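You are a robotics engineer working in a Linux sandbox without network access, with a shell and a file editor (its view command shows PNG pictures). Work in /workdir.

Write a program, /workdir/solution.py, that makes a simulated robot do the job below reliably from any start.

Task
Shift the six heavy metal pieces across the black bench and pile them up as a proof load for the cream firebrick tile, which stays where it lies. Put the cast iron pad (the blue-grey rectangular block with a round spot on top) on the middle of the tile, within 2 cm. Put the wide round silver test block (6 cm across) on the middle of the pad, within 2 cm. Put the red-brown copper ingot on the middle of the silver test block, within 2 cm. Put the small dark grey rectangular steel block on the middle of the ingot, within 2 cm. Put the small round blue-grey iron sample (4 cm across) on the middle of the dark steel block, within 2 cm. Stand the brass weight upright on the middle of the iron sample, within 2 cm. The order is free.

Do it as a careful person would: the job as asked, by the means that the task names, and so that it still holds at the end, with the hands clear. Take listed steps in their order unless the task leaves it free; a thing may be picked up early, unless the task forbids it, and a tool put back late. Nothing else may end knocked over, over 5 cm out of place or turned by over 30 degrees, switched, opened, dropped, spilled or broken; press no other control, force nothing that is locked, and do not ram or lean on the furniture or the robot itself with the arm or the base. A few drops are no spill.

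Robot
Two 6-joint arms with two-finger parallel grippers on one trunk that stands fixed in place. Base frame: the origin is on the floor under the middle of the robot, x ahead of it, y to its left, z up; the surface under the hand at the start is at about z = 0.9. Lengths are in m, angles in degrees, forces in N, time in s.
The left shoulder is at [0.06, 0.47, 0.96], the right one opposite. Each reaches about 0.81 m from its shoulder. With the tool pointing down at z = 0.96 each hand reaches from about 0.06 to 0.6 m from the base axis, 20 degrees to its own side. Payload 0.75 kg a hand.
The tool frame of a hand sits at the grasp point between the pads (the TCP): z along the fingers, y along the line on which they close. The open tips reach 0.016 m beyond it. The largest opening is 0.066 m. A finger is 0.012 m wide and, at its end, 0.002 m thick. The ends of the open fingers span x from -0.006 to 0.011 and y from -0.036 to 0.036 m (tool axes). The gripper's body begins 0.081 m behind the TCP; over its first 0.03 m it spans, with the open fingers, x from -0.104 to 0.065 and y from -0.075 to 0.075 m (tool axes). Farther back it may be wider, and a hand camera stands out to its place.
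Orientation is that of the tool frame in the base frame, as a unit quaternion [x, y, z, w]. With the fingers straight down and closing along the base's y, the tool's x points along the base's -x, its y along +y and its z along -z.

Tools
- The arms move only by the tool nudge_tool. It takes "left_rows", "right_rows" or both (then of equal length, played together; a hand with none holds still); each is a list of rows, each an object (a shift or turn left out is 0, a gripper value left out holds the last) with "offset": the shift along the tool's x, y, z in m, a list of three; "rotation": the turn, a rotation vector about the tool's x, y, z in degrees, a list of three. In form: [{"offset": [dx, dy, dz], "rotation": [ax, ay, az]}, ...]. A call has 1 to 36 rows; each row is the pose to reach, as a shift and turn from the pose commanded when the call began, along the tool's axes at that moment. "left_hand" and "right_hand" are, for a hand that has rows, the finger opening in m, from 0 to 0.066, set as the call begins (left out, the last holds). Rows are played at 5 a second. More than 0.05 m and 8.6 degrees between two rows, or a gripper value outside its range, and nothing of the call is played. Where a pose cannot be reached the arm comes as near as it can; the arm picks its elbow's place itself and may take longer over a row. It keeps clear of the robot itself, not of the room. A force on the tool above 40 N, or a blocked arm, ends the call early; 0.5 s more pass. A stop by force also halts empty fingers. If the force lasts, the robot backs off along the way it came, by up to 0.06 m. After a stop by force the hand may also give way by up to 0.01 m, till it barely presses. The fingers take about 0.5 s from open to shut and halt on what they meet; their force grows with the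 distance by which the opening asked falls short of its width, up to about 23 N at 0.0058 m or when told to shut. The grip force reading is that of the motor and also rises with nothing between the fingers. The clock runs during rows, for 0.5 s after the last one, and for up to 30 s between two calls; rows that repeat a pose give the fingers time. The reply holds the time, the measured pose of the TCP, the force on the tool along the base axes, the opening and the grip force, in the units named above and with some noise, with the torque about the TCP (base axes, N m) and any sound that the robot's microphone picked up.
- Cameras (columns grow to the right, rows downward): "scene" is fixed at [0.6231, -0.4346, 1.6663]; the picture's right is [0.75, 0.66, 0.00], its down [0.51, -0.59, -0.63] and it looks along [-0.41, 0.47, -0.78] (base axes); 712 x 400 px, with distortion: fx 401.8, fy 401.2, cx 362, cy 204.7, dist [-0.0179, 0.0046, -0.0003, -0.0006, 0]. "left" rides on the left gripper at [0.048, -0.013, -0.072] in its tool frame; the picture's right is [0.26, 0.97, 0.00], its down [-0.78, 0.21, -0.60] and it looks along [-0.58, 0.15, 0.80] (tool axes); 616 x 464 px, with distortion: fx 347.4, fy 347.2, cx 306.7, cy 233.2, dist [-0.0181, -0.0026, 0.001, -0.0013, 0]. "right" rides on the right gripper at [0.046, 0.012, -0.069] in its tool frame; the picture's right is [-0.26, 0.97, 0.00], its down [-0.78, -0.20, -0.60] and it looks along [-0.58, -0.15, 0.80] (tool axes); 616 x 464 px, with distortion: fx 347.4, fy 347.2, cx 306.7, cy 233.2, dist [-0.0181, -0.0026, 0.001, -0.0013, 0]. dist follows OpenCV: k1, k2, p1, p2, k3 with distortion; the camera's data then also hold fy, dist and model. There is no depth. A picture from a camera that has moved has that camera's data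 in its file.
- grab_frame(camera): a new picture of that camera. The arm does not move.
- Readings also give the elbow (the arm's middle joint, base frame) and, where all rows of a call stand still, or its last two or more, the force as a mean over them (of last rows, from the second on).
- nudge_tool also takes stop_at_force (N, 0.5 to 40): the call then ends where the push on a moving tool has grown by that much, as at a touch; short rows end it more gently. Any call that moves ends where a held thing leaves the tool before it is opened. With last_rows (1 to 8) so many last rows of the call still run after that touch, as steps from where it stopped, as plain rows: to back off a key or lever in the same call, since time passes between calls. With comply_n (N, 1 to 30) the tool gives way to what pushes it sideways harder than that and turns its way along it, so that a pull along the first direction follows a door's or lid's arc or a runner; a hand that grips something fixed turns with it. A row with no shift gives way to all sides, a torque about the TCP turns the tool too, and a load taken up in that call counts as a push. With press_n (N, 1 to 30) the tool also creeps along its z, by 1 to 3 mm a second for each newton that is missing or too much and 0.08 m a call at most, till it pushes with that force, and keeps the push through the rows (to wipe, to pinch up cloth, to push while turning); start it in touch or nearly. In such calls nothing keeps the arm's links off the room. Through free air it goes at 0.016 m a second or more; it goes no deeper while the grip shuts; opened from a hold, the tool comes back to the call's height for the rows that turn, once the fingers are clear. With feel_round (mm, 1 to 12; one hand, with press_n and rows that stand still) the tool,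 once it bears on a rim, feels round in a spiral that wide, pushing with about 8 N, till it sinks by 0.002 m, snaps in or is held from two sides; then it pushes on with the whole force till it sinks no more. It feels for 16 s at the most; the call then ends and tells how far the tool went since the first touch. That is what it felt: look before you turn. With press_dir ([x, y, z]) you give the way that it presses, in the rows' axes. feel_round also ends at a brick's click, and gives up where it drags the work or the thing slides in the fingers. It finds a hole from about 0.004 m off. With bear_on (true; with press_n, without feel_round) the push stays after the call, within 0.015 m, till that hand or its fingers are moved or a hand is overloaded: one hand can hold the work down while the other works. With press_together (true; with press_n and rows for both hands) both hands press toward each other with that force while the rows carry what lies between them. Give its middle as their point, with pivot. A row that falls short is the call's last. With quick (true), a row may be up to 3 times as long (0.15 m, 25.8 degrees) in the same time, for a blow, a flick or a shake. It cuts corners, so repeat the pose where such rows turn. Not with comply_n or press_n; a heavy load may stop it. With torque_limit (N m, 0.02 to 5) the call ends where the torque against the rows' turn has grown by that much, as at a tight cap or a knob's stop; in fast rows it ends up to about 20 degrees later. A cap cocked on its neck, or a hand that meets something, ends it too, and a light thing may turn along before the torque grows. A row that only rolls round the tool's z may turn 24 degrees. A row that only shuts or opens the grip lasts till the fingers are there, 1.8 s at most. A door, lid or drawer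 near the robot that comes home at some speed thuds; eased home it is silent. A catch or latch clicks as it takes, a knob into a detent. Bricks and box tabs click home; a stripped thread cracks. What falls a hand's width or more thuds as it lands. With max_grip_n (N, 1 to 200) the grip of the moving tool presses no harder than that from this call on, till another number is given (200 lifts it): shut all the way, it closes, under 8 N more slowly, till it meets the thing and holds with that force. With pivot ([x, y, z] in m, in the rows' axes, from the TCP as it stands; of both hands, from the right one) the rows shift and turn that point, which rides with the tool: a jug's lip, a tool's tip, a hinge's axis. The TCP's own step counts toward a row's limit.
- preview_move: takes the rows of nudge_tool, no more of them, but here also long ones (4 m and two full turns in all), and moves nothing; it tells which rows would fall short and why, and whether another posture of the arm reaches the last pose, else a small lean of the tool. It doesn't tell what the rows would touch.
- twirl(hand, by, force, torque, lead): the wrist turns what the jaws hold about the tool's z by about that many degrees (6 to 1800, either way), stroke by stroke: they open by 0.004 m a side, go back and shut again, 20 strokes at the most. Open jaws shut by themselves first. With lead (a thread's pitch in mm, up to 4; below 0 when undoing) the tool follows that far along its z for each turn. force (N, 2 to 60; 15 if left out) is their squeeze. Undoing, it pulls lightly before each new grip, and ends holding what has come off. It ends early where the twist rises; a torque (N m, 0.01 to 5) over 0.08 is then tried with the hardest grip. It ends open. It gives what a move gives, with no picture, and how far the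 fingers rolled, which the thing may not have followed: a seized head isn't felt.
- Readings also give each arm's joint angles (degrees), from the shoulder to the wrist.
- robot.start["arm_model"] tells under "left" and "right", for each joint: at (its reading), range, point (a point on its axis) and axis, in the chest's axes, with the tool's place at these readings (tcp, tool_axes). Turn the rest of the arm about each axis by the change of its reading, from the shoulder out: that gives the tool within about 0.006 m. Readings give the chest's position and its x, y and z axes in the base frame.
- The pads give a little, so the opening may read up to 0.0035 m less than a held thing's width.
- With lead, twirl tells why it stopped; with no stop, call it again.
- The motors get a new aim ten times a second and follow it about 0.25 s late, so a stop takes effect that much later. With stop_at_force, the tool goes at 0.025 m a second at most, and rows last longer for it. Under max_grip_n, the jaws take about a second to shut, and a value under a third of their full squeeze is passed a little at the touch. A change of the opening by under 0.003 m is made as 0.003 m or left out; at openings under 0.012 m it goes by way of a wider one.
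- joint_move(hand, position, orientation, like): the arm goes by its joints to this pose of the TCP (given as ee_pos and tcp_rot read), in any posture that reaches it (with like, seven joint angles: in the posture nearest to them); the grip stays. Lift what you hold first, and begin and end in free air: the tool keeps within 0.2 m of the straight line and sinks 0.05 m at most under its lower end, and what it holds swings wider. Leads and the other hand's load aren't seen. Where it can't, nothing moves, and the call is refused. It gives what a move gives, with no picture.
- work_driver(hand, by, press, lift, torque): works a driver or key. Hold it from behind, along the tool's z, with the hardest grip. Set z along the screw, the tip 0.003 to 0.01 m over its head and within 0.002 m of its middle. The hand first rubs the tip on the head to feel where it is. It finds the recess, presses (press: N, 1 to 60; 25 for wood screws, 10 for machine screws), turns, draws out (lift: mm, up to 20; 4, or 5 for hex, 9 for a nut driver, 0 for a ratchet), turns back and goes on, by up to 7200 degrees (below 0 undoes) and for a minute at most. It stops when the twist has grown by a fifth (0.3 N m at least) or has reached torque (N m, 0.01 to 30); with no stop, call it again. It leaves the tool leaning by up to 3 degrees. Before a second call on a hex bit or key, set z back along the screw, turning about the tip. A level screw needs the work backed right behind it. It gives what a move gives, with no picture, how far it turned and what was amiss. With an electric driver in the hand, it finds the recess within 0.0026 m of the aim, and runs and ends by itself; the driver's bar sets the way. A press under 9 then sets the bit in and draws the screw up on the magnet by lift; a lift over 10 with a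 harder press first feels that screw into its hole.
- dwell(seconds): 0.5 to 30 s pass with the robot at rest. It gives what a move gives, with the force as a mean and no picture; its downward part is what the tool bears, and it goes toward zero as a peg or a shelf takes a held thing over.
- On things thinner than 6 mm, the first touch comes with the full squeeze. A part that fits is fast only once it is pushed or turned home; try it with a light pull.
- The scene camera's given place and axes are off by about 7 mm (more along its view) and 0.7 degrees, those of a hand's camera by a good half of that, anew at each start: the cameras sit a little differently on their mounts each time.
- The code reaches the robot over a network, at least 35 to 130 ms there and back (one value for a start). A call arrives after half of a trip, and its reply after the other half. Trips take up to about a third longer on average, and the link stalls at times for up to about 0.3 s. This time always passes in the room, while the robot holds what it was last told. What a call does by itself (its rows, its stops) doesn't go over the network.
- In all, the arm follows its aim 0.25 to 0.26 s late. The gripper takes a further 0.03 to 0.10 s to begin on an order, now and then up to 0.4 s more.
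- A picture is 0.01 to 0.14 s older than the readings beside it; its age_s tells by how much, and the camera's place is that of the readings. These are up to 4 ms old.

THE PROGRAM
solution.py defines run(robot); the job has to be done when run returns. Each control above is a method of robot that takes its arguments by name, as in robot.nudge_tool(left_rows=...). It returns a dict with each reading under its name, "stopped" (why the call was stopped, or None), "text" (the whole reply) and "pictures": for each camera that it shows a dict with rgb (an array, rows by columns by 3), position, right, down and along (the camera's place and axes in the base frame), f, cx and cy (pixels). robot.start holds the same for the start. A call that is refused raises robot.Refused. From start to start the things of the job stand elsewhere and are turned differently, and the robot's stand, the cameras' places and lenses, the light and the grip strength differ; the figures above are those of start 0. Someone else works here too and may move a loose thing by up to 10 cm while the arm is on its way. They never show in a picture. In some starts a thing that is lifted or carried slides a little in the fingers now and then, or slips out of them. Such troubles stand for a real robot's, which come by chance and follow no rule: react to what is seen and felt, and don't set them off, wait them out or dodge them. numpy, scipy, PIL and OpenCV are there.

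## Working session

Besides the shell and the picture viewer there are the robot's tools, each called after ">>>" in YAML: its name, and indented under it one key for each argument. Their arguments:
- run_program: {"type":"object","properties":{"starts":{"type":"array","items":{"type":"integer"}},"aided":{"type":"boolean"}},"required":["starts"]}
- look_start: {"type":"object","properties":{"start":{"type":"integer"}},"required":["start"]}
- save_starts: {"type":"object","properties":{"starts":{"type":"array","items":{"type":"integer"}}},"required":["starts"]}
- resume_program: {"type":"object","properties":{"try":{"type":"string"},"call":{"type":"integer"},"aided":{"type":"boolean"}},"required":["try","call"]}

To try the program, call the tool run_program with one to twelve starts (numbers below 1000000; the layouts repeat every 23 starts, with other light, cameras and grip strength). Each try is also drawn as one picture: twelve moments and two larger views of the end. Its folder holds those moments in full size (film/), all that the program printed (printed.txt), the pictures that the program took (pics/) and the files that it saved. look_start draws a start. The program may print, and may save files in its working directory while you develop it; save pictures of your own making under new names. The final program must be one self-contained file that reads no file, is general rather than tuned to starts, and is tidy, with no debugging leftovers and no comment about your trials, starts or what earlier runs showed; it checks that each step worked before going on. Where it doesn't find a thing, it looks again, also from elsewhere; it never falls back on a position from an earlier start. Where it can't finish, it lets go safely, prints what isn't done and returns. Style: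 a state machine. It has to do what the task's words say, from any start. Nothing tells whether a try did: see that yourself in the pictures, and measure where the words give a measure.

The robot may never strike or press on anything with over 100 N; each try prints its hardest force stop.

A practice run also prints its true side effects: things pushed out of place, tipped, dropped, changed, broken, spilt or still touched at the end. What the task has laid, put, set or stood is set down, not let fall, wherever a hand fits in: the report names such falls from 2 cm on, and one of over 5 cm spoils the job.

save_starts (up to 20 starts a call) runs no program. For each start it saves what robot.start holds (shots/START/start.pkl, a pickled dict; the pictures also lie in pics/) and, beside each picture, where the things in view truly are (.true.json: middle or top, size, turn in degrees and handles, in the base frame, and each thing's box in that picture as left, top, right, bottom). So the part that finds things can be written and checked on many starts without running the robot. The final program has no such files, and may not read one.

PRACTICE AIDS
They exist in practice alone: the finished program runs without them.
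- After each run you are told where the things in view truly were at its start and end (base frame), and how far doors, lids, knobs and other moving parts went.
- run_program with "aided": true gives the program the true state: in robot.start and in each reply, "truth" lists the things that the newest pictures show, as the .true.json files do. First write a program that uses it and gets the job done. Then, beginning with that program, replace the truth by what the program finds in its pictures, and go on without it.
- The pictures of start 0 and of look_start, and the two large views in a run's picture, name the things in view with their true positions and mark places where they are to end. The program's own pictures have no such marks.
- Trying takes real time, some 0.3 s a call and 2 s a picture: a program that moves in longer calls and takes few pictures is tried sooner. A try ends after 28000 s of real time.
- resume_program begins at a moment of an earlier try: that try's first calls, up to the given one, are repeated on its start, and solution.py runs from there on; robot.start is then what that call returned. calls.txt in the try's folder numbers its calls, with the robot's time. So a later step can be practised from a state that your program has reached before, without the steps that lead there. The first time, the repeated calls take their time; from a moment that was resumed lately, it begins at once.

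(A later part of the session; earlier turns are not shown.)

```bash
cd /workdir; ls -R runs/003_start0 | head -40; cat runs/003_start0/calls.txt; grep -v '^left_\|^chest' runs/003_start0/printed.txt | cut -c1-330 | head -90
```

```text
runs/003_start0:
calls.txt
film
film.png
log.pkl
pics
printed.txt
solution.py

runs/003_start0/film:
00_0s.png
01_0s.png
02_5s.png
03_5s.png
04_5s.png
05_5s.png
06_8s.png
07_8s.png
08_8s.png
09_8s.png
10_8s.png
11_8s.png

runs/003_start0/pics:
000_left.json
000_left.png
000_right.json
000_right.png
000_scene.json
000_scene.png
002_right.json
002_right.png
010_scene.json
010_scene.png
1 0.8 s nudge_tool
2 1.0 s grab_frame
3 2.3 s nudge_tool
4 4.0 s dwell
5 5.0 s nudge_tool
6 5.2 s preview_move
7 6.3 s joint_move
8 7.7 s nudge_tool
9 7.8 s grab_frame
/workdir/runs/003_start0 ['.link', 'solution.py', 'printed.txt', 'pics'] 3.13.15 (main, Aug  5 2026, 12:25:43) [GCC 15.3.0] 2
['Refused', 'start']
== nudge_tool {'right_rows': [{'offset': [0, 0, -0.03]}]} 0.87s ['stopped', 'text', 'time_s', 'left_ee_pos', 'left_tcp_rot', 'left_ft_force', 'left_ft_torque', 'left_grip_width', 'left_grasp_force', 'left_joint angles', 'left_elbow', 'right_ee_pos', 'right_tcp_rot', 'right_ft_force', 'right_ft_torque', 'right_grip_width', 'right
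time_s: 0.8
right_ee_pos: [0.2747, -0.0916, 1.1428]
right_tcp_rot: [0.0, 1.0, -0.001, 0.0]
right_ft_force: [-11.2, -17.5, -14.2]
right_ft_torque: [0.27, -0.24, -0.01]
right_grip_width: 0.0659
right_grasp_force: 0.0
right_joint angles: [60.4, 20.7, 0.0, 45.1, 0.0, 114.3, 60.3]
right_elbow: [0.14, -0.3289, 1.2199]
right joints allow a turn about the tool's z of: [110.0, -230.0]
== grab_frame {'camera': 'right'} 0.81s ['stopped', 'text', 'taken', 'truth', 'pictures'] ['right']
taken
== nudge_tool {'right_rows': [{'offset': [0, -0.03, 0]}, {'offset': [0, -0.06, 0]}, {'offset': [0, -0.09, 0]}], 'right_hand': 0.03} 1.51s ['stopped', 'text', 'time_s', 'left_ee_pos', 'left_tcp_rot', 'left_ft_force', 'left_ft_torque', 'left_grip_width', 'left_grasp_force', 'left_joint angles', 'left_elbow', 'right_ee_pos', 'right
time_s: 2.3
right_ee_pos: [0.2785, -0.1773, 1.1354]
right_tcp_rot: [0.0, 1.0, -0.01, -0.01]
right_ft_force: [11.3, 14.0, 10.5]
right_ft_torque: [-0.4, 0.18, -0.03]
right_grip_width: 0.0299
right_grasp_force: 0.0
right_joint angles: [53.1, 4.4, 0.0, 70.1, 0.3, 107.3, 53.1]
right_elbow: [0.1089, -0.4041, 1.255]
right joints allow a turn about the tool's z of: [120.0, -220.0]
== dwell {'seconds': 1} 1.49s ['stopped', 'text', 'time_s', 'left_ee_pos', 'left_tcp_rot', 'left_ft_force', 'left_mean force', 'left_ft_torque', 'left_grip_width', 'left_grasp_force', 'left_joint angles', 'left_elbow', 'right_ee_pos', 'right_tcp_rot', 'right_ft_force', 'right_mean force', 'right_ft_torque', 'right_grip_width', '
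time_s: 4.0
right_ee_pos: [0.2785, -0.1778, 1.1353]
right_tcp_rot: [0.0, 1.0, -0.01, -0.01]
right_ft_force: [9.4, 13.9, 10.8]
right_mean force: [10.24, 14.66, 10.41]
right_ft_torque: [-0.39, 0.18, -0.06]
right_grip_width: 0.0299
right_grasp_force: 0.0
right_joint angles: [53.1, 4.3, 0.0, 70.2, 0.3, 107.2, 53.1]
right_elbow: [0.1089, -0.4051, 1.255]
== nudge_tool {'right_rows': [{'offset': [0, 0, 0]}], 'right_hand': 0.0} 0.99s ['stopped', 'text', 'time_s', 'left_ee_pos', 'left_tcp_rot', 'left_ft_force', 'left_mean force', 'left_ft_torque', 'left_grip_width', 'left_grasp_force', 'left_joint angles', 'left_elbow', 'right_ee_pos', 'right_tcp_rot', 'right_ft_force', 'right_mean
time_s: 5.0
right_ee_pos: [0.2789, -0.1773, 1.135]
right_tcp_rot: [0.0, 1.0, -0.008, -0.009]
right_ft_force: [11.7, 14.0, 10.2]
right_mean force: [10.64, 14.35, 10.57]
right_ft_torque: [-0.33, 0.28, 0.01]
right_grip_width: 0.0
right_grasp_force: 18.1
right_joint angles: [53.1, 4.1, 0.0, 70.5, 0.3, 106.8, 53.1]
right_elbow: [0.1089, -0.4051, 1.255]
right joints allow a turn about the tool's z of: [120.0, -220.0]
== preview_move {'right_rows': [{'offset': [0, 0.6, 0]}]} 0.47s ['stopped', 'text', 'right hand would fall short', 'truth', 'pictures'] []
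right hand would fall short: row 1 (row 1: joint 5 at its end (1 is at the shoulder); short by 0.471 m and 0.0 degrees; no clear posture reaches the last pose from here)
== joint_move {'hand': 'right', 'position': [0.35, -0.25, 1.1], 'orientation': [0, 1, 0, 0]} 1.14s ['stopped', 'text', 'time_s', 'left_ee_pos', 'left_tcp_rot', 'left_ft_force', 'left_ft_torque', 'left_grip_width', 'left_grasp_force', 'left_joint angles', 'left_elbow', 'right_ee_pos', 'right_tcp_rot', 'right_ft_force', 'right_ft_
time_s: 6.3
right_ee_pos: [0.352, -0.246, 1.0876]
right_tcp_rot: [0.0, 1.0, -0.012, -0.015]
right_ft_force: [14.7, 11.2, 7.6]
right_ft_torque: [-0.21, 0.34, 0.02]
right_grip_width: 0.0
right_grasp_force: 17.9
right_joint angles: [37.5, 3.4, 0.0, 80.6, -0.1, 98.2, 37.4]
right_elbow: [0.1209, -0.4231, 1.2559]
== nudge_tool {'right_rows': [{'offset': [0, 0, 0.002]}], 'right_hand': 0.066} 1.37s ['stopped', 'text', 'time_s', 'left_ee_pos', 'left_tcp_rot', 'left_ft_force', 'left_ft_torque', 'left_grip_width', 'left_grasp_force', 'left_joint angles', 'left_elbow', 'right_ee_pos', 'right_tcp_rot', 'right_ft_force', 'right_ft_torque', 'righ
time_s: 7.7
right_ee_pos: [0.3525, -0.2473, 1.0867]
right_tcp_rot: [0.0, 1.0, -0.012, -0.015]
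right_ft_force: [11.3, 9.3, 7.2]
right_ft_torque: [-0.32, 0.29, 0.0]
right_grip_width: 0.0659
right_grasp_force: 0.2
right_joint angles: [37.3, 3.4, 0.0, 80.8, -0.1, 98.0, 37.2]
right_elbow: [0.1209, -0.4231, 1.2559]
right joints allow a turn about the tool's z of: [130.0, -210.0]
== grab_frame {'camera': 'scene'} 0.70s ['stopped', 'text', 'taken', 'truth', 'pictures'] ['scene']
taken
```

```bash
cd /workdir; cat > dev/crops.py <<'E'
import json,cv2,numpy as np
names=['cast iron pad','firebrick tile','hardness test block','copper ingot sample','steel block','spark sample','brass weight']
rows=[]
for n in names:
    c=[]
    for s in range(40):
        for cam in ['left','right']:
            for t in json.load(open(f'shots/{s}/pics/000_{cam}.true.json'))['things']:
                if t['name']==n and 'box' in t:
                    b=t['box']
                    if b[0]>5 and b[1]>5 and b[2]<610 and b[3]<460: c.append(((b[2]-b[0])*(b[3]-b[1]),s,cam,b))
    c.sort(reverse=True); row=[]
    for a,s,cam,b in c[:16:2]:
        im=cv2.imread(f'shots/{s}/pics/000_{cam}.png'); h=int(max(b[2]-b[0],b[3]-b[1])*0.6)
        p=cv2.getRectSubPix(im,(2*h,2*h),((b[0]+b[2])/2,(b[1]+b[3])/2))
        row.append(cv2.resize(p,(230,230),interpolation=cv2.INTER_CUBIC))
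    rows.append(np.hstack(row))
cv2.imwrite('dev/m1.png',np.vstack(rows))
E
python3 dev/crops.py
```

```text
(no output)
```

View /workdir/dev/m1.png

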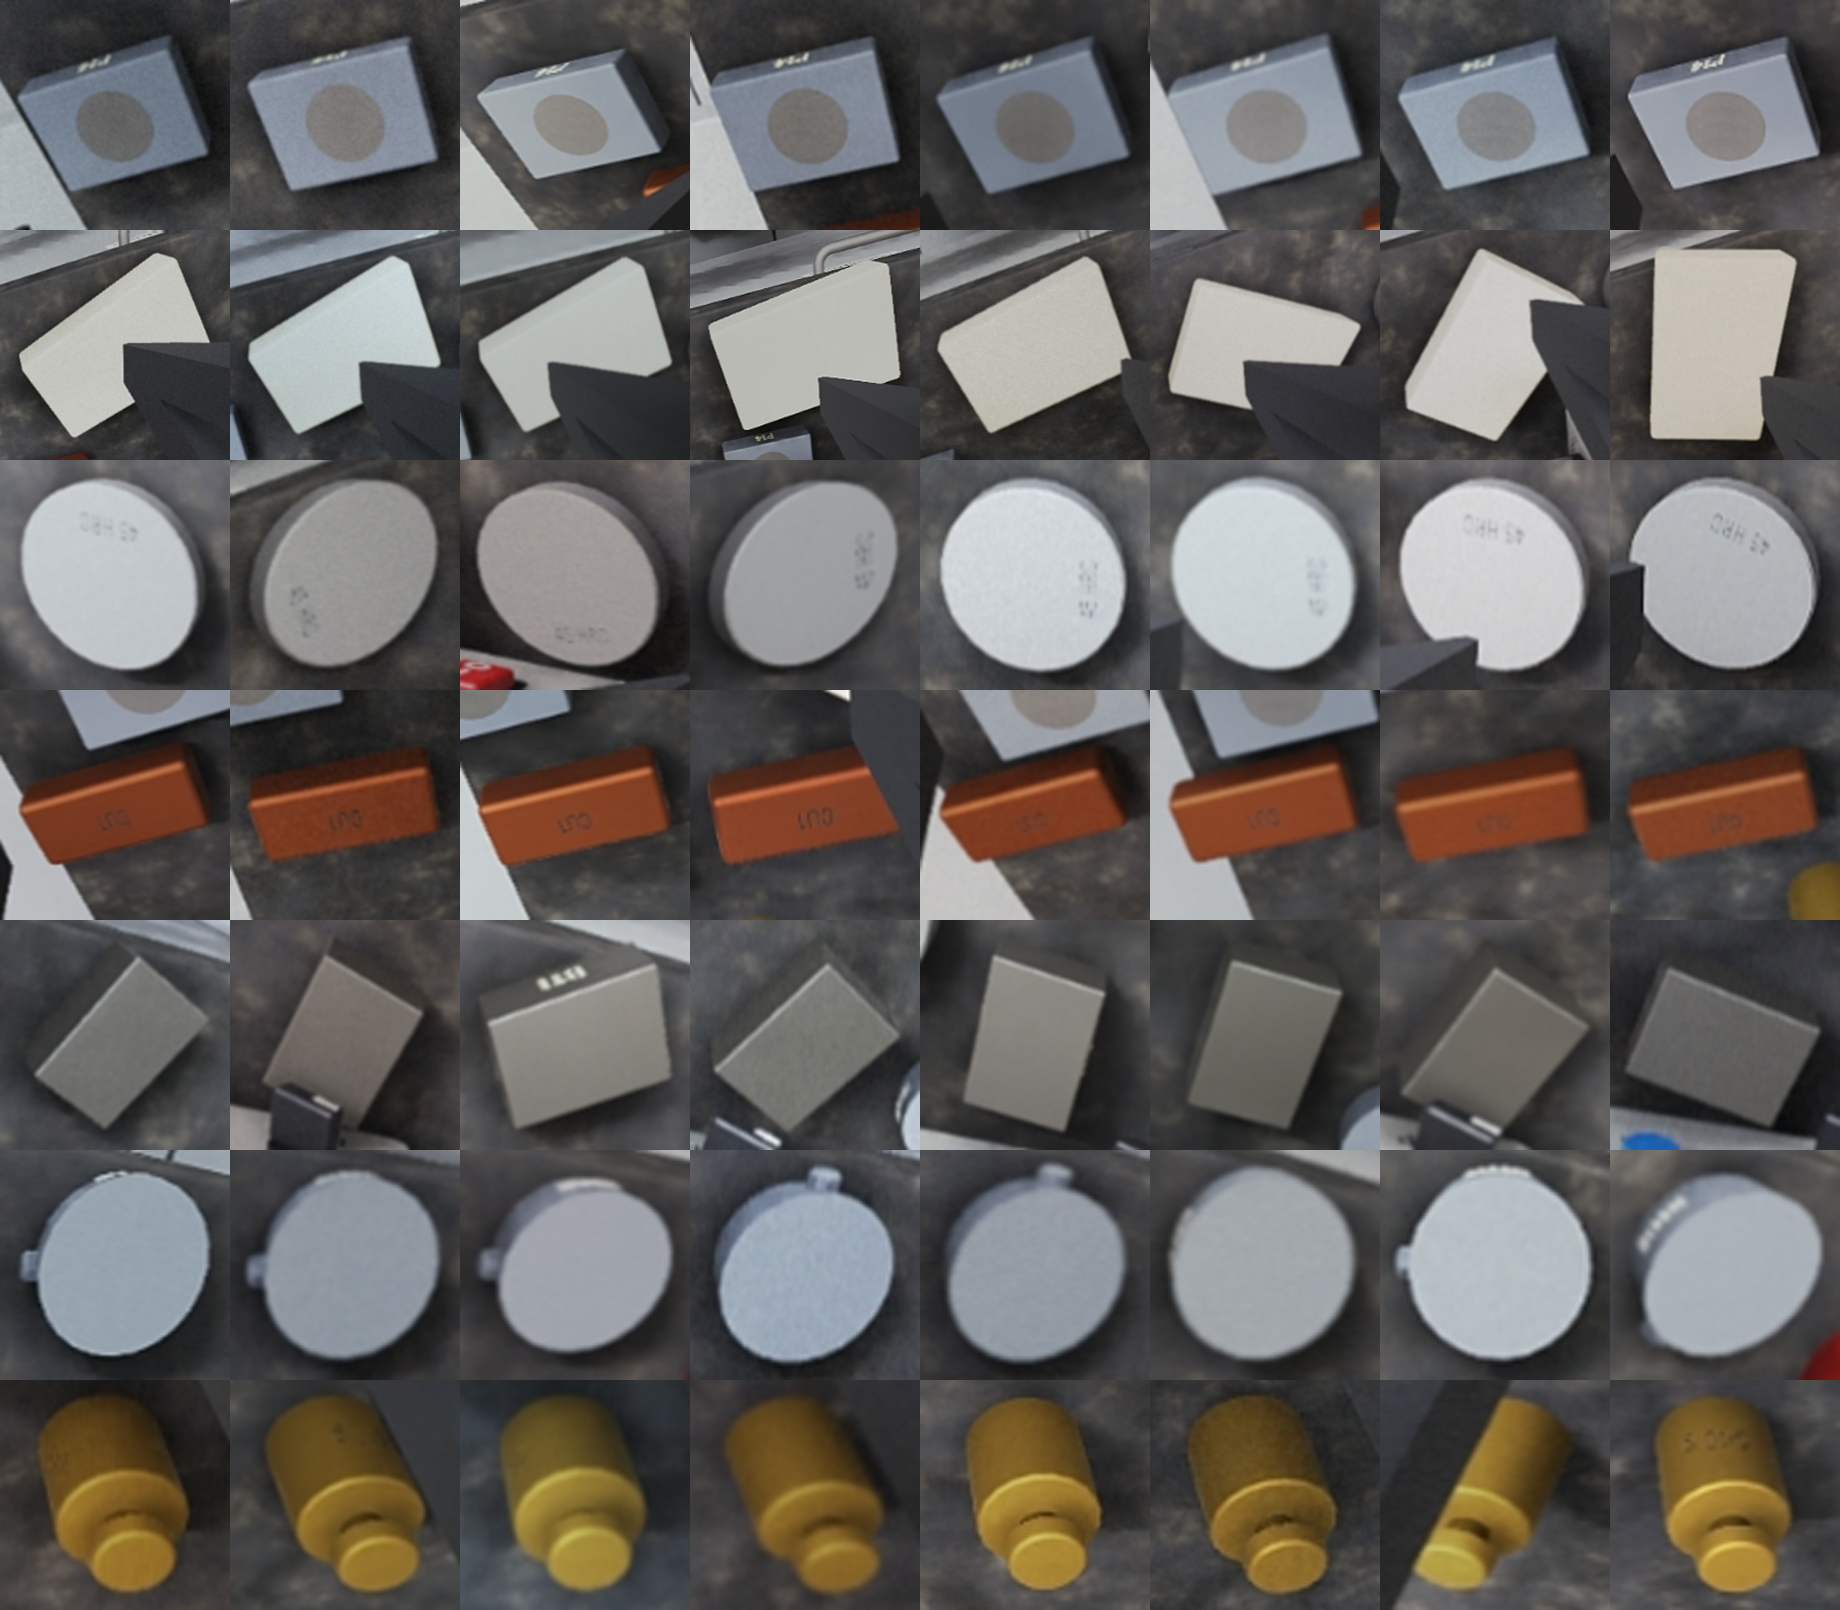

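```bash
cd /workdir; cat > dev/base.py <<'E'
import numpy as np, pickle, time, os, sys, cv2
from scipy.spatial.transform import Rotation as Rot
def pose(p,R):
    T=np.eye(4);T[:3,:3]=R;T[:3,3]=p;return T
def down(yaw,tilt=0,roll=0):
    return Rot.from_euler('z',yaw,degrees=True).as_matrix()@np.diag([-1.,1,-1])@Rot.from_euler('YX',[tilt,roll],degrees=True).as_matrix()
def read(r,h): return pose(r[h+'_ee_pos'],Rot.from_quat(r[h+'_tcp_rot']).as_matrix())
class Kin:
    def __init__(s,start,h):
        m=start['arm_model'][h]; k=[0,1,3,4,5,6]; c=np.array(start['chest position'])
        s.at=np.radians(np.array(m['at'])[k]); s.ax=np.array(m['axis'])[k]; s.ax/=np.linalg.norm(s.ax,axis=1)[:,None]
        s.pt=np.array(m['point'])[k]+c; s.rng=np.radians(np.array(m['range'])[k])
        s.T0=pose(np.array(m['tcp'])+c,Rot.from_matrix(np.array(m['tool_axes']).T).as_matrix())
    def fk(s,q,full=False):
        T=np.eye(4);A=[];P=[];Ts=[]
        for a,p,d in zip(s.ax,s.pt,q-s.at):
            A.append(T[:3,:3]@a);P.append(T[:3,:3]@p+T[:3,3])
            R=cv2.Rodrigues(a*d)[0];T=T@pose(p-R@p,R);Ts.append(T)
        T=T@s.T0
        if not full: return T
        A=np.array(A);P=np.array(P)
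        return T,np.vstack([np.cross(A,T[:3,3]-P).T,A.T]),A,P
    def ik(s,T,q0):
        q=q0.copy()
        for i in range(60):
            F,J,_,_=s.fk(q,True)
            e=np.r_[T[:3,3]-F[:3,3],cv2.Rodrigues(T[:3,:3]@F[:3,:3].T)[0].ravel()]
            if np.abs(e).max()<2e-4: return q
            d=np.linalg.solve(J.T@J+1e-5*np.eye(6),J.T@e); q=np.clip(q+d*min(1,0.4/np.abs(d).max()),s.rng[:,0],s.rng[:,1])
        return None
def joints(r,h): return np.radians(np.array(r[h+'_joint angles'])[[0,1,3,4,5,6]])
class Bot:
    def __init__(s,robot):
        s.r=robot; s.last=robot.start; s.log=[('start',robot.start)]
        s.cmd={h:read(robot.start,h) for h in('left','right')}
        s.kin={h:Kin(robot.start,h) for h in s.cmd}
    def go(s,h,T,grip=None,step=0.03,hold=0,**k):
        A=s.cmd[h]; D=np.linalg.inv(A)@T; rv=Rot.from_matrix(D[:3,:3]).as_rotvec(degrees=True)
        n=int(max(1,np.ceil(np.linalg.norm(D[:3,3])/step),np.ceil(np.linalg.norm(rv)/8)))
        n=min(n,36-hold)
        rows=[{'offset':list(map(float,D[:3,3]*min(i,n)/n)),'rotation':list(map(float,rv*min(i,n)/n))} for i in range(1,n+1+hold)]
        k[h+'_rows']=rows
        if grip is not None:k[h+'_hand']=grip
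        r=s.r.nudge_tool(**k); s.cmd[h]=T; s.last=r; s.log.append(('move',h,T,r))
        if r['stopped'] or any('short' in x for x in r): print('STOP',r['stopped'],[l for l in r['text'].split('\n') if 'short' in l])
        return r
    def shot(s,c):
        r=s.r.grab_frame(camera=c); s.log.append(('pic',c,r,s.last,dict(s.cmd))); return r
    def save(s): pickle.dump(s.log,open('log.pkl','wb'))
E
cat > dev/ex1.py <<'E'
def run(robot):
    b=Bot(robot); rng=np.random.default_rng(1)
    T={t['name']:t for t in robot.start['truth']['things']} if isinstance(robot.start['truth'],dict) else {t['name']:t for t in robot.start['truth']}
    m=np.array(T['microscope lamp knob']['centre'])-[0.379,0.16,0.94]
    tile=np.array(T['firebrick tile']['centre'])
    b.go('left',pose([0.25,0.35,1.12],down(0)))
    def tour(h,gen,n):
        k=0
        while k<n:
            X=gen(); q=b.kin[h].ik(X,joints(b.last,h))
            if q is None or q[2]<0.3 or abs(q[5])>2.9 or abs(q[4])<0.3: continue
            if np.linalg.norm(Rot.from_matrix(b.cmd[h][:3,:3].T@X[:3,:3]).as_rotvec())>1.6: continue
            b.go(h,X,hold=2); b.shot(h); k+=1
            if k%8==0: b.shot('scene')
    def gr():
        yaw=rng.uniform(-110,140); tilt=rng.uniform(-25,25); R=down(yaw,tilt)
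        aim=tile*[1,1,0]+[rng.uniform(0,0.1),rng.uniform(-0.1,0),0.9]; z=rng.uniform(1.01,1.14)
        v=R@np.array([-0.5,-0.1,0.86]); p=aim-v*(z+0.06-0.9)/-v[2]-R@[0.046,0.012,-0.069]
        p[1]=min(p[1],m[1]-0.13); p[2]=z
        return pose(p,R)
    tour('right',gr,32)
    b.go('right',pose([0.3,-0.35,1.12],down(0)))
    def gl():
        yaw=rng.uniform(-150,50); tilt=rng.uniform(-25,25); R=down(yaw,tilt)
        aim=m+[rng.uniform(0.31,0.36),rng.uniform(0.05,0.2),0.9]; z=rng.uniform(1.0,1.14)
        v=R@np.array([-0.5,0.1,0.86]); p=aim-v*(z+0.06-0.9)/-v[2]-R@[0.048,-0.013,-0.072]
        p[2]=z; 
        ext=max((R@np.array(c))[0] for c in [(-0.115,0,-0.11),(0,0.08,-0.1),(0,-0.08,-0.1),(0.07,0,-0.08),(0,0,-0.23)])
        p[0]=min(p[0],m[0]+0.345-max(ext,0.09))
        return pose(p,R)
    tour('left',gl,32)
    b.save()
E
cat dev/base.py dev/ex1.py > solution.py; python3 -c "
import pickle
l=pickle.load(open('runs/003_start0/log.pkl','rb'))
print(type(l[0][1]['truth']), str(l[0][1]['truth'])[:400]); print(str(l[1][1]['truth'])[:300]); print({k:v for k,v in l[2][1]['pictures']['right'].items() if k!='rgb'})"
```

```text
<class 'list'> [{'name': 'cast iron pad', 'centre': [0.412, -0.193, 0.91], 'size': [0.07, 0.05, 0.02], 'yaw': -90.0, 'tilt': 0, 'foot_top_z': [0.9, 0.92]}, {'name': 'firebrick tile', 'centre': [0.321, -0.069, 0.916], 'size': [0.114, 0.076, 0.032], 'yaw': -81.0, 'tilt': 0, 'foot_top_z': [0.9, 0.932]}, {'name': 'hardness test block', 'centre': [0.303, 0.068, 0.907], 'size': [0.06, 0.06, 0.015], 'yaw': 17.0, 'tilt'
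[{'name': 'cast iron pad', 'centre': [0.412, -0.193, 0.91], 'size': [0.07, 0.05, 0.02], 'yaw': -90.0, 'tilt': 0, 'foot_top_z': [0.9, 0.92]}, {'name': 'firebrick tile', 'centre': [0.321, -0.069, 0.916], 'size': [0.114, 0.076, 0.032], 'yaw': -81.0, 'tilt': 0, 'foot_top_z': [0.9, 0.932]}, {'name': 'har
{'position': array([ 0.2277, -0.079 ,  1.2116]), 'right': array([ 2.558e-01,  9.667e-01, -7.000e-04]), 'down': array([ 0.7755, -0.2047,  0.5972]), 'along': array([ 0.5772, -0.1533, -0.8021]), 'f': 347.4, 'cx': 306.7, 'cy': 233.2, 'fy': 347.2, 'dist': array([-0.0181, -0.0026,  0.001 , -0.0013,  0.    ]), 'model': 'radial', 'age_s': 0.114}
```

>>> run_program:
  starts: [0,4,6]
  aided: true

```text
start 0: the program ran to its end; ended at 173 s after 138 calls; force stops 0; side effects: none; picture: runs/004_start0/film.png
truly, at the start (base frame, m): cast iron pad middle [0.412, -0.193, 0.91], turned -90.0 degrees; firebrick tile middle [0.321, -0.069, 0.916], turned -81.0 degrees; hardness test block middle [0.303, 0.068, 0.907], turned 17.0 degrees; copper ingot sample middle [0.505, -0.175, 0.911], turned -90.0 degrees; steel block middle [0.293, 0.151, 0.912], turned 116.0 degrees; spark sample middle [0.294, 0.227, 0.909], turned -76.0 degrees; brass weight middle [0.579, -0.095, 0.929], turned -21.0 degrees; metallurgical microscope photo button middle [0.384, 0.098, 0.946], slid to -0.0 (shut 0.0, open 0.004); microscope lamp knob middle [0.379, 0.16, 0.94], turned to 0.0 degrees (shut 0.0, open 120.0); metallurgical microscope power switch middle [0.385, 0.05, 0.941], turned to -0.0 degrees (shut 0.0, open 24.0); focus knob middle [0.46, 0.01, 0.948], turned to 0.0 degrees (shut 0.0, open 270.0); specimen mount middle [0.32, 0.295, 0.91], turned -110.0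 degrees; objective turret middle [0.617, 0.108, 1.017], turned to 0.0 degrees (shut 0.0, open 120.0); specimen dryer heat switch middle [0.455, 0.42, 0.943], turned to -0.0 degrees (shut 0.0, open 24.0); dishes drawer middle [0.515, 0.07, 0.764], slid to 0.0 (shut 0.0, open 0.44); specimen dryer power switch middle [0.455, 0.47, 0.943], turned to -0.0 degrees (shut 0.0, open 24.0)
truly, at the end (base frame, m): cast iron pad middle [0.412, -0.193, 0.91], turned -90.0 degrees; firebrick tile middle [0.321, -0.069, 0.916], turned -81.0 degrees; hardness test block middle [0.303, 0.068, 0.907], turned 17.0 degrees; copper ingot sample middle [0.505, -0.175, 0.911], turned -90.0 degrees; steel block middle [0.293, 0.151, 0.912], turned 116.0 degrees; spark sample middle [0.294, 0.227, 0.909], turned -76.0 degrees; brass weight middle [0.579, -0.095, 0.929], turned -21.0 degrees; metallurgical microscope photo button middle [0.384, 0.098, 0.946], slid to -0.0 (shut 0.0, open 0.004); microscope lamp knob middle [0.379, 0.16, 0.94], turned to 0.0 degrees (shut 0.0, open 120.0); metallurgical microscope power switch middle [0.385, 0.05, 0.941], turned to -0.0 degrees (shut 0.0, open 24.0); specimen mount middle [0.32, 0.295, 0.91], turned -110.0 degrees; focus knob middle [0.46, 0.01, 0.948], turned to 0.0 degrees (shut 0.0, open 270.0)
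truly, parts that move: metallurgical microscope photo button slides from 0 (shut) to 4 (open) mm: -0 at the start, -0 to -0 on the way, -0 at the end; microscope lamp knob turns from 0 (shut) to 120 (open) degrees: 0 at the start, 0 to 0 on the way, 0 at the end; metallurgical microscope power switch turns from 0 (shut) to 24 (open) degrees: -0 at the start, -0 to -0 on the way, -0 at the end; focus knob turns from 0 (shut) to 270 (open) degrees: 0 at the start, 0 to 0 on the way, 0 at the end; objective turret turns from 0 (shut) to 120 (open) degrees: 0 at the start, 0 to 0 on the way, 0 at the end; specimen dryer heat switch turns from 0 (shut) to 24 (open) degrees: -0 at the start, -0 to -0 on the way, -0 at the end; dishes drawer slides from 0 (shut) to 440 (open) mm: 0 at the start, 0 to 0 on the way, 0 at the end; specimen dryer power switch turns from 0 (shut) to 24 (open) degrees: -0 at the start, -0 to -0 on the way, -0 at the end

start 4: the program ran to its end; ended at 162 s after 138 calls; force stops 0; side effects: none; picture: runs/004_start4/film.png
truly, at the start (base frame, m): cast iron pad middle [0.379, -0.245, 0.91], turned -90.0 degrees; firebrick tile middle [0.355, -0.089, 0.916], turned 27.0 degrees; hardness test block middle [0.336, 0.025, 0.907], turned 75.0 degrees; copper ingot sample middle [0.455, -0.224, 0.911], turned -90.0 degrees; steel block middle [0.308, 0.109, 0.912], turned 6.0 degrees; spark sample middle [0.321, 0.212, 0.909], turned -44.0 degrees; brass weight middle [0.537, -0.108, 0.929], turned -118.0 degrees; metallurgical microscope photo button middle [0.385, 0.148, 0.946], slid to -0.0 (shut 0.0, open 0.004); metallurgical microscope power switch middle [0.385, 0.1, 0.941], turned to -0.0 degrees (shut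 0.0, open 24.0); microscope lamp knob middle [0.379, 0.21, 0.94], turned to 0.0 degrees (shut 0.0, open 120.0); focus knob middle [0.46, 0.06, 0.948], turned to 0.0 degrees (shut 0.0, open 270.0); specimen mount middle [0.354, 0.28, 0.91], turned -110.0 degrees; objective turret middle [0.617, 0.158, 1.017], turned to 0.0 degrees (shut 0.0, open 120.0); dishes drawer middle [0.515, 0.12, 0.764], slid to 0.0 (shut 0.0, open 0.44)
truly, at the end (base frame, m): cast iron pad middle [0.379, -0.245, 0.91], turned -90.0 degrees; firebrick tile middle [0.355, -0.089, 0.916], turned 27.0 degrees; hardness test block middle [0.336, 0.025, 0.907], turned 75.0 degrees; copper ingot sample middle [0.455, -0.224, 0.911], turned -90.0 degrees; steel block middle [0.308, 0.109, 0.912], turned 6.0 degrees; spark sample middle [0.321, 0.212, 0.909], turned -44.0 degrees; brass weight middle [0.537, -0.108, 0.929], turned -118.0 degrees; metallurgical microscope power switch middle [0.385, 0.1, 0.941], turned to -0.0 degrees (shut 0.0, open 24.0); metallurgical microscope photo button middle [0.385, 0.148, 0.946], slid to -0.0 (shut 0.0, open 0.004); microscope lamp knob middle [0.379, 0.21, 0.94], turned to 0.0 degrees (shut 0.0, open 120.0); specimen mount middle [0.354, 0.28, 0.91], turned -110.0 degrees; focus knob middle [0.46, 0.06, 0.948], turned to 0.0 degrees (shut 0.0, open 270.0)
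truly, parts that move: metallurgical microscope photo button slides from 0 (shut) to 4 (open) mm: -0 at the start, -0 to -0 on the way, -0 at the end; metallurgical microscope power switch turns from 0 (shut) to 24 (open) degrees: -0 at the start, -0 to -0 on the way, -0 at the end; microscope lamp knob turns from 0 (shut) to 120 (open) degrees: 0 at the start, 0 to 0 on the way, 0 at the end; focus knob turns from 0 (shut) to 270 (open) degrees: 0 at the start, 0 to 0 on the way, 0 at the end; objective turret turns from 0 (shut) to 120 (open) degrees: 0 at the start, 0 to 0 on the way, 0 at the end; dishes drawer slides from 0 (shut) to 440 (open) mm: 0 at the start, 0 to 0 on the way, 0 at the end; ultrasonic bath power switch turns from 0 (shut) to 24 (open) degrees: -0 at the start, -0 to -0 on the way, -0 at the end; ultrasonic bath start button slides from 0 (shut) to 4 (open) mm: -0 at the start, -0 to -0 on the way, -0 at the end

start 6: the program ran to its end; ended at 170 s after 138 calls; force stops 0; side effects: none; picture: runs/004_start6/film.png
truly, at the start (base frame, m): cast iron pad middle [0.43, -0.242, 0.91], turned -90.0 degrees; firebrick tile middle [0.375, -0.117, 0.916], turned -71.0 degrees; hardness test block middle [0.398, 0.003, 0.907], turned 95.0 degrees; copper ingot sample middle [0.525, -0.229, 0.911], turned -90.0 degrees; steel block middle [0.391, 0.094, 0.912], turned 87.0 degrees; spark sample middle [0.356, 0.178, 0.909], turned 79.0 degrees; brass weight middle [0.604, -0.173, 0.929], turned -48.0 degrees; metallurgical microscope photo button middle [0.434, 0.098, 0.946], slid to -0.0 (shut 0.0, open 0.004); metallurgical microscope power switch middle [0.435, 0.05, 0.941], turned to -0.0 degrees (shut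 0.0, open 24.0); microscope lamp knob middle [0.429, 0.16, 0.94], turned to 0.0 degrees (shut 0.0, open 120.0); specimen mount middle [0.37, 0.253, 0.91], turned -110.0 degrees; focus knob middle [0.51, 0.01, 0.948], turned to 0.0 degrees (shut 0.0, open 270.0); objective turret middle [0.667, 0.108, 1.017], turned to 0.0 degrees (shut 0.0, open 120.0); specimen dryer heat switch middle [0.505, 0.42, 0.943], turned to -0.0 degrees (shut 0.0, open 24.0); dishes drawer middle [0.565, 0.07, 0.764], slid to 0.0 (shut 0.0, open 0.44)
truly, at the end (base frame, m): cast iron pad middle [0.43, -0.242, 0.91], turned -90.0 degrees; firebrick tile middle [0.375, -0.117, 0.916], turned -71.0 degrees; hardness test block middle [0.398, 0.003, 0.907], turned 95.0 degrees; copper ingot sample middle [0.525, -0.229, 0.911], turned -90.0 degrees; steel block middle [0.391, 0.094, 0.912], turned 87.0 degrees; spark sample middle [0.356, 0.178, 0.909], turned 79.0 degrees; brass weight middle [0.604, -0.173, 0.929], turned -48.0 degrees; metallurgical microscope photo button middle [0.434, 0.098, 0.946], slid to -0.0 (shut 0.0, open 0.004); microscope lamp knob middle [0.429, 0.16, 0.94], turned to 0.0 degrees (shut 0.0, open 120.0); specimen mount middle [0.37, 0.253, 0.91], turned -110.0 degrees; focus knob middle [0.51, 0.01, 0.948], turned to 0.0 degrees (shut 0.0, open 270.0)
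truly, parts that move: metallurgical microscope photo button slides from 0 (shut) to 4 (open) mm: -0 at the start, -0 to -0 on the way, -0 at the end; metallurgical microscope power switch turns from 0 (shut) to 24 (open) degrees: -0 at the start, -0 to -0 on the way, -0 at the end; microscope lamp knob turns from 0 (shut) to 120 (open) degrees: 0 at the start, 0 to 0 on the way, 0 at the end; focus knob turns from 0 (shut) to 270 (open) degrees: 0 at the start, 0 to 0 on the way, 0 at the end; objective turret turns from 0 (shut) to 120 (open) degrees: 0 at the start, 0 to 0 on the way, 0 at the end; specimen dryer heat switch turns from 0 (shut) to 24 (open) degrees: -0 at the start, -0 to -0 on the way, -0 at the end; dishes drawer slides from 0 (shut) to 440 (open) mm: 0 at the start, 0 to 0 on the way, 0 at the end; specimen dryer power switch turns from 0 (shut) to 24 (open) degrees: -0 at the start, -0 to -0 on the way, -0 at the end
```

```bash
cd /workdir; cat > dev/vis0.py <<'E'
import numpy as np, cv2, pickle
from scipy.spatial.transform import Rotation as Rot
from scipy.optimize import least_squares
from base import *
# parts: ('box',L,W,z0,z1,r) / ('cyl',D,D,z0,z1,r) from the foot
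SH={'cast iron pad':[('box',.07,.05,0,.02,.001)],'firebrick tile':[('box',.114,.076,0,.032,.002)],'hardness test block':[('cyl',.06,.06,0,.015,.001)],
'copper ingot sample':[('box',.08,.036,0,.022,.003)],'steel block':[('box',.05,.036,0,.025,.001)],'spark sample':[('cyl',.042,.042,0,.018,.0005)],
'brass weight':[('cyl',.041,.041,0,.041,.001),('cyl',.024,.024,.05,.059,.001)],'specimen mount':[('cyl',.038,.038,0,.02,.001)]}
class Cam:
    def __init__(s,p):
        R=np.array([p['right'],p['down'],p['along']]).T; s.T=pose(p['position'],Rot.from_matrix(R).as_matrix())
        s.f=np.array([p['f'],p['fy']]); s.c=np.array([p['cx'],p['cy']]); s.d=np.array(p['dist']); s.rgb=p['rgb']
        s.img=cv2.GaussianBlur(p['rgb'].astype(np.float32),(0,0),0.7); s.T0=s.T.copy()
    def proj(s,P,T=None):
        T=s.T if T is None else T
        X=(P-T[:3,3])@T[:3,:3]; z=np.maximum(X[...,2],1e-3); x=X[...,0]/z;y=X[...,1]/z; r2=np.minimum(x*x+y*y,3)
        k1,k2,p1,p2,k3=s.d; g=1+r2*(k1+r2*(k2+r2*k3))
        return np.stack([x*g+2*p1*x*y+p2*(r2+2*x*x),y*g+p1*(r2+2*y*y)+2*p2*x*y],-1)*s.f+s.c
    def ray(s,uv):
        K=np.array([[s.f[0],0,s.c[0]],[0,s.f[1],s.c[1]],[0,0,1]])
        n=cv2.undistortPoints(np.array(uv,float).reshape(-1,1,2),K,s.d).reshape(-1,2)
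        return np.c_[n,np.ones(len(n))]@s.T[:3,:3].T
def unit(v): return v/np.maximum(np.linalg.norm(v,axis=-1,keepdims=True),1e-12)
def edges(part,eye,ds=0.003):
    k,L,W,z0,z1,r=part; P=[];Tn=[];A=[];B=[]
    if k=='box':
        h=np.array([L/2,W/2,(z1-z0)/2])-r; c=np.array([0,0,(z0+z1)/2]); E=np.eye(3)
        for i in range(3):
            j,l=(i+1)%3,(i+2)%3; n=max(2,int(2*h[i]/ds)); u=(np.arange(n)+1)/(n+1)*2-1
            for a in(-1,1):
                for b in(-1,1):
                    P.append(c+np.outer(u*h[i],E[i])+a*h[j]*E[j]+b*h[l]*E[l]);Tn.append(np.tile(E[i],(n,1)));A.append(np.tile(a*E[j],(n,1)));B.append(np.tile(b*E[l],(n,1)))
    else:
        n=int(np.pi*L/ds);a=np.arange(n)*2*np.pi/n;rad=np.c_[np.cos(a),np.sin(a),0*a]
        for z,sg in((z1-r,1),(z0+r,-1)):
            P.append(rad*(L/2-r)+[0,0,z]);Tn.append(np.c_[-np.sin(a),np.cos(a),0*a]);A.append(rad);B.append(np.tile([0,0,sg],(n,1)))
        d=np.hypot(*eye[:2])
        if d>L/2*1.3:
            n=max(2,int((z1-z0)/ds));zz=z0+(z1-z0)*(np.arange(n)+1)/(n+1)
            for sg in(-1,1):
                t=np.arctan2(eye[1],eye[0])+sg*np.arccos(L/2/d);e=np.array([np.cos(t),np.sin(t),0]);w=np.array([-e[1],e[0],0])
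                P.append(e*(L/2-r)+np.outer(zz,[0,0,1]));Tn.append(np.tile([0,0,1.],(n,1)));A.append(np.tile(unit(e+w),(n,1)));B.append(np.tile(unit(e-w),(n,1)))
    P,Tn,A,B=map(np.vstack,(P,Tn,A,B)); v=unit(eye-P)
    fa=(A*v).sum(1);fb=(B*v).sum(1); vis=(fa>0)|(fb>0); sil=(fa>0)!=(fb>0)
    m=unit(np.cross(Tn,v));m*=np.sign((m*(A+B)).sum(1))[:,None]
    X=P+r*np.where(sil[:,None],m,unit(A+B))
    return X[vis],Tn[vis],m[vis],sil[vis],(P[:,2]>z1-r-1e-6)[vis]
def objT(t): return pose([t['centre'][0],t['centre'][1],t['foot_top_z'][0]],Rot.from_euler('z',t['yaw'],degrees=True).as_matrix())
def samples(cam,things,SH=SH):
    out=[]
    for t in things:
        if t['name'] not in SH: continue
        T=objT(t);eye=(cam.T[:3,3]-T[:3,3])@T[:3,:3]
        for part in SH[t['name']]:
            X,Tn,m,sil,top=edges(part,eye)
            out.append((X@T[:3,:3].T+T[:3,3],Tn@T[:3,:3].T,m@T[:3,:3].T,sil,top,np.array([t['name']]*len(X))))
    return [np.concatenate(a) for a in zip(*out)]
def search(cam,X,Tn,m,R):
    uv=cam.proj(X);t=unit(cam.proj(X+1e-3*Tn)-uv);n=np.c_[-t[:,1],t[:,0]];n*=np.sign((n*(cam.proj(X+1e-3*m)-uv)).sum(1))[:,None]
    s=np.arange(-R-1,R+1.01,0.5);pr=0
    for o in(-1.5,0,1.5):
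        G=(uv[:,None]+s[None,:,None]*n[:,None]+o*t[:,None]).astype(np.float32)
        pr=pr+cv2.remap(cam.img,G[...,0],G[...,1],cv2.INTER_LINEAR,borderMode=cv2.BORDER_REPLICATE)/3
    g=np.linalg.norm(pr[:,2:]-pr[:,:-2],axis=2)/np.sqrt(3);s=s[1:-1]
    pk=(g[:,1:-1]>=g[:,2:])&(g[:,1:-1]>g[:,:-2]);sc=np.sqrt(g[:,1:-1])*pk*np.exp(-0.5*(s[1:-1]/R*1.3)**2);i=sc.argmax(1)+1;k=np.arange(len(i))
    a,b,c=g[k,i-1],g[k,i],g[k,i+1];off=s[i]+0.25*(a-c)/np.minimum(a-2*b+c,-1e-6)
    H,W=cam.img.shape[:2];ok=(uv[:,0]>3)&(uv[:,0]<W-4)&(uv[:,1]>3)&(uv[:,1]<H-4)&(sc.max(1)>0)
    return uv,n,np.where(ok,off,0),np.clip((b-2)/6,0,1)*ok
def draw(cam,X,out=None,col=(0,255,0),im=None):
    im=cv2.resize(cam.rgb[...,::-1],None,fx=2,fy=2) if im is None else im
    for p in cam.proj(X): 
        if abs(p).max()<3000: cv2.circle(im,tuple(int(round(v)) for v in (p*2+0.5)),1,col,-1)
    if out: cv2.imwrite(out,im)
    return im
def bump(T,x): return pose(T[:3,3]+x[:3],cv2.Rodrigues(np.array(x[3:6],float))[0]@T[:3,:3])
def fitcam(cam,things,mask=None):
    th=[t for t in things if t['name'] in SH]
    bx=[t for t in th if 'box' in t]
    if not bx: return None
    Xs=[samples(cam,[t])[0] for t in bx];H,W=cam.img.shape[:2]
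    def res(x):
        T=bump(cam.T0,x);r=[]
        for t,X in zip(bx,Xs):
            u=cam.proj(X,T);b=np.array(t['box'],float);e=np.r_[u.min(0),u.max(0)]-b
            r.append(e*[b[0]>1,b[1]>1,b[2]<W-2,b[3]<H-2])
        return np.r_[np.concatenate(r),x[:3]/0.01,x[3:]/0.08]
    x=least_squares(res,np.zeros(6),loss='soft_l1',f_scale=2,x_scale=[.01]*3+[.05]*3).x
    x=least_squares(res,x,loss='cauchy',f_scale=1.5,x_scale=[.01]*3+[.05]*3).x
    for R in(6,4,3,2,2):
        cam.T=bump(cam.T0,x);X,Tn,m,sil,top,nm=samples(cam,bx);uv,n,off,w=search(cam,X,Tn,m,R)
        if mask is not None: w=w*(mask[np.clip(uv[:,1].astype(int),0,H-1),np.clip(uv[:,0].astype(int),0,W-1)]==0)
        J=np.stack([((cam.proj(X,bump(cam.T0,x+1e-5*e))-uv)*n).sum(1)/1e-5 for e in np.eye(6)],1);d=np.zeros(6);P=np.diag(1/np.array([.02]*3+[.1]*3)**2)
        for it in range(6):
            ww=w/(1+((off-J@d)/(0.3*R))**2)**2;Hs=J.T@(J*ww[:,None])/4+P;d=np.linalg.solve(Hs,J.T@(ww*off)/4-P@x)
        x=x+d
    cam.T=bump(cam.T0,x);e=off-J@d;good=(np.abs(e)<1)&(w>0.3)
    return dict(x=x,H=Hs,n=good.sum(),frac=good.sum()/max(1,(w>0.3).sum()),objs=[k for k in set(nm) if (good&(nm==k)).sum()>15],X=X,e=e,w=w,nm=nm,sil=sil,top=top)
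E
cat > dev/cal1.py <<'E'
import sys; sys.path.insert(0,'dev')
from vis0 import *
out={}
for run in sys.argv[1:]:
    log=pickle.load(open(f'runs/{run}/log.pkl','rb'));res=[];ims=[]
    for e in log:
        if e[0]!='pic' or e[1]=='scene': continue
        h=e[1];cam=Cam(e[2]['pictures'][h]);f=fitcam(cam,e[2]['truth'])
        if f is None: continue
        res.append(dict(h=h,T0=cam.T0,T=cam.T,q=joints(e[3],h),tool=read(e[3],h),cmd=e[4][h],f=f,pic=e[2]['pictures'][h],truth=e[2]['truth']))
        ims.append(cv2.resize(draw(cam,f['X']),None,fx=.4,fy=.4,interpolation=cv2.INTER_AREA))
        if run==sys.argv[1] and len(res)%3==0: print(h,np.degrees(res[-1]['q']).round(0),(f['x'][:3]*1000).round(1),np.degrees(f['x'][3:]).round(1),f['n'],round(f['frac'],2),len(f['objs']))
    out[run]=(log[0][1],res)
    cv2.imwrite(f'dev/c_{run}.png',np.vstack([np.hstack(ims[i*15:i*15+12:3]) for i in range(4)]))
pickle.dump(out,open('dev/cal1.pkl','wb'))
E
python3 dev/cal1.py 004_start0 004_start4 004_start6; python3 -c "
import pickle
l=pickle.load(open('runs/004_start0/log.pkl','rb'))
print([e[2]['truth'][0] for e in l if e[0]=='pic'][0])"
```

```text
{'name': 'cast iron pad', 'centre': [0.412, -0.193, 0.91], 'size': [0.07, 0.05, 0.02], 'yaw': -90.0, 'tilt': 0, 'foot_top_z': [0.9, 0.92]}Traceback (most recent call last):
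  File "/workdir/dev/cal1.py", line 14, in <module>
    cv2.imwrite(f'dev/c_{run}.png',np.vstack([np.hstack(ims[i*15:i*15+12:3]) for i in range(4)]))
                                              ~~~~~~~~~^^^^^^^^^^^^^^^^^^^^^
    return _nx.concatenate(arrs, 1, dtype=dtype, casting=casting)
           ~~~~~~~~~~~~~~~^^^^^^^^^^^^^^^^^^^^^^^^^^^^^^^^^^^^^^^
ValueError: need at least one array to concatenate
```

```bash
cd /workdir; python3 - <<'E'
s=open('dev/vis0.py').read()
a=s.index("    bx=[t for t in th if 'box' in t]"); b=s.index("    for R in(6,4,3,2,2):")
new='''    bx=th;H,W=cam.img.shape[:2]
    if not bx: return None
    if x0 is not None: cam.T=bump(cam.T0,x0)
    X,Tn,m,sil,top,nm=samples(cam,bx);k=top|sil;X=X[k][::2];Tn=Tn[k][::2]
    uv=cam.proj(X);t=unit(cam.proj(X+1e-3*Tn)-uv);ob=np.round(np.arctan2(t[:,0],-t[:,1])/np.pi*8).astype(int)%8
    gx=cv2.Sobel(cam.img,-1,1,0)/8;gy=cv2.Sobel(cam.img,-1,0,1)/8;M=[]
    for a in np.arange(8)*np.pi/8:
        g=np.linalg.norm(gx*np.cos(a)+gy*np.sin(a),axis=2);o=np.linalg.norm(-gx*np.sin(a)+gy*np.cos(a),axis=2)
        v=np.clip((g-1.5*o-3)/6,0,1).astype(np.float32);M.append(np.pad(cv2.GaussianBlur(cv2.dilate(v,np.ones((5,5))),(0,0),2),1))
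    M=np.array(M);g=np.radians(np.arange(-span,span+.1,1.0));G=np.stack(np.meshgrid(g,g,g),-1).reshape(-1,3);Rs=Rot.from_rotvec(G).as_matrix();best=(-1,None)
    for Rm in Rs:
        T=cam.T.copy();T[:3,:3]=Rm@T[:3,:3];u=np.round(cam.proj(X,T)).astype(int)+1
        sc=M[ob,np.clip(u[:,1],0,H+1),np.clip(u[:,0],0,W+1)].sum()
        if sc>best[0]:best=(sc,T)
    T=best[1];x=np.r_[T[:3,3]-cam.T0[:3,3],Rot.from_matrix(T[:3,:3]@cam.T0[:3,:3].T).as_rotvec()]
'''
s=s[:a]+new+s[b:].replace("(6,4,3,2,2)","(10,8,6,4,3,2,2)")
s=s.replace("def fitcam(cam,things,mask=None):","def fitcam(cam,things,mask=None,span=7,x0=None):")
open('dev/vis0.py','w').write(s)
E
time python3 dev/cal1.py 004_start0 004_start4 004_start6
```

```text
right [ 50.  13.  76.  -1.  94. -29.] [-11.   -8.2  10.4] [ 3.6  0.9 -4.6] 442 0.77 7
right [ 43.  -6.  82.  -1. 105. -28.] [-13.1  -7.3   9.2] [ 3.8  0.4 -3.8] 549 0.86 8
right [ 53.  23.  63.  -2. 108.  -7.] [-5.7  7.9 15.6] [ 0.4  2.1 -5.1] 216 0.71 3
right [ 88.  -3.  88. -20.  96.  90.] [-20.1   5.6   8.2] [ 3.1  2.9 -3.6] 448 0.79 5
right [ 79.   7.  76. -18. 108. 121.] [-10.2  11.9  11. ] [ 3.3  2.3 -3.5] 156 0.88 3
right [ 48.  20.  52.   4. 108.  81.] [-8.1  8.2 16.4] [ 3.1  1.1 -3.8] 265 0.83 3
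right [ 58.  15.  56.  -5. 109.  88.] [-8.6 10.3 14.2] [ 3.1  1.5 -3.6] 260 0.89 3
right [ 51.  20.  71.  -4.  93. -40.] [-8.6 -0.7 -2.7] [ 4.8  0.3 -4.2] 226 0.66 5
right [ 52.  15.  73.  -2.  96. -21.] [-2.3 -0.6 -1.3] [ 4.5  3.2 -4.6] 197 0.71 6
right [ 47.  30.  56.  -6. 101. -42.] [-10.4  -0.4  -4.7] [ 4.9  0.6 -4.3] 216 0.8 5
left [ 47. -24. 126.   4.  58. -11.] [ 3.8 -5.6 -3.6] [-2.4 -1.4 -2.8] 467 0.75 7
left [ 56.  12.  89.   8. 101.  22.] [ 2.1 -0.4 -6.6] [-4.2  2.3 -2. ] 186 0.81 3
left [ 66.  14.  80.  -7.  87. -71.] [ -2.9 -14.1  -6.3] [-1.2  2.1 -3.5] 102 0.84 2
left [60.  3. 78. -0. 99. 14.] [ 2.1 -1.7 -7. ] [-3.3  0.8 -4. ] 607 0.84 8
left [ 99.  20.  52. -23. 116. 106.] [-3.2  5.6 -3.2] [-0.4  2.5 -5. ] 355 0.84 5
left [ 17. -40. 115.  14.  92. -45.] [ 4.7 -6.5 -3.9] [-2.3 -2.8 -3.4] 579 0.84 7
left [51. -5. 97. -0. 95. -3.] [ 1.7 -2.7 -8. ] [-3.6  0.7 -3.4] 476 0.79 6
left [ 65.   8.  92. -17.  97. -42.] [-10.1   6.7  -6.6] [-7.6  0.2 -0.6] 102 0.69 3
left [ 63.  28.  53.   8. 116.  28.] [ 6.2  2.8 -5.9] [-4.6  3.  -3.3] 336 0.85 5
left [ 65.   5.  89. -16.  99. -52.] [ -3.8   8.1 -10.9] [-6.6  1.7 -3.6] 138 0.7 4
left [ 58.   7.  75.  19. 111.  55.] [ 5.4  4.1 -3.4] [-5.1  2.4 -2.6] 255 0.84 4
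real	0m59.615s
user	0m58.511s
sys	0m1.612s
```

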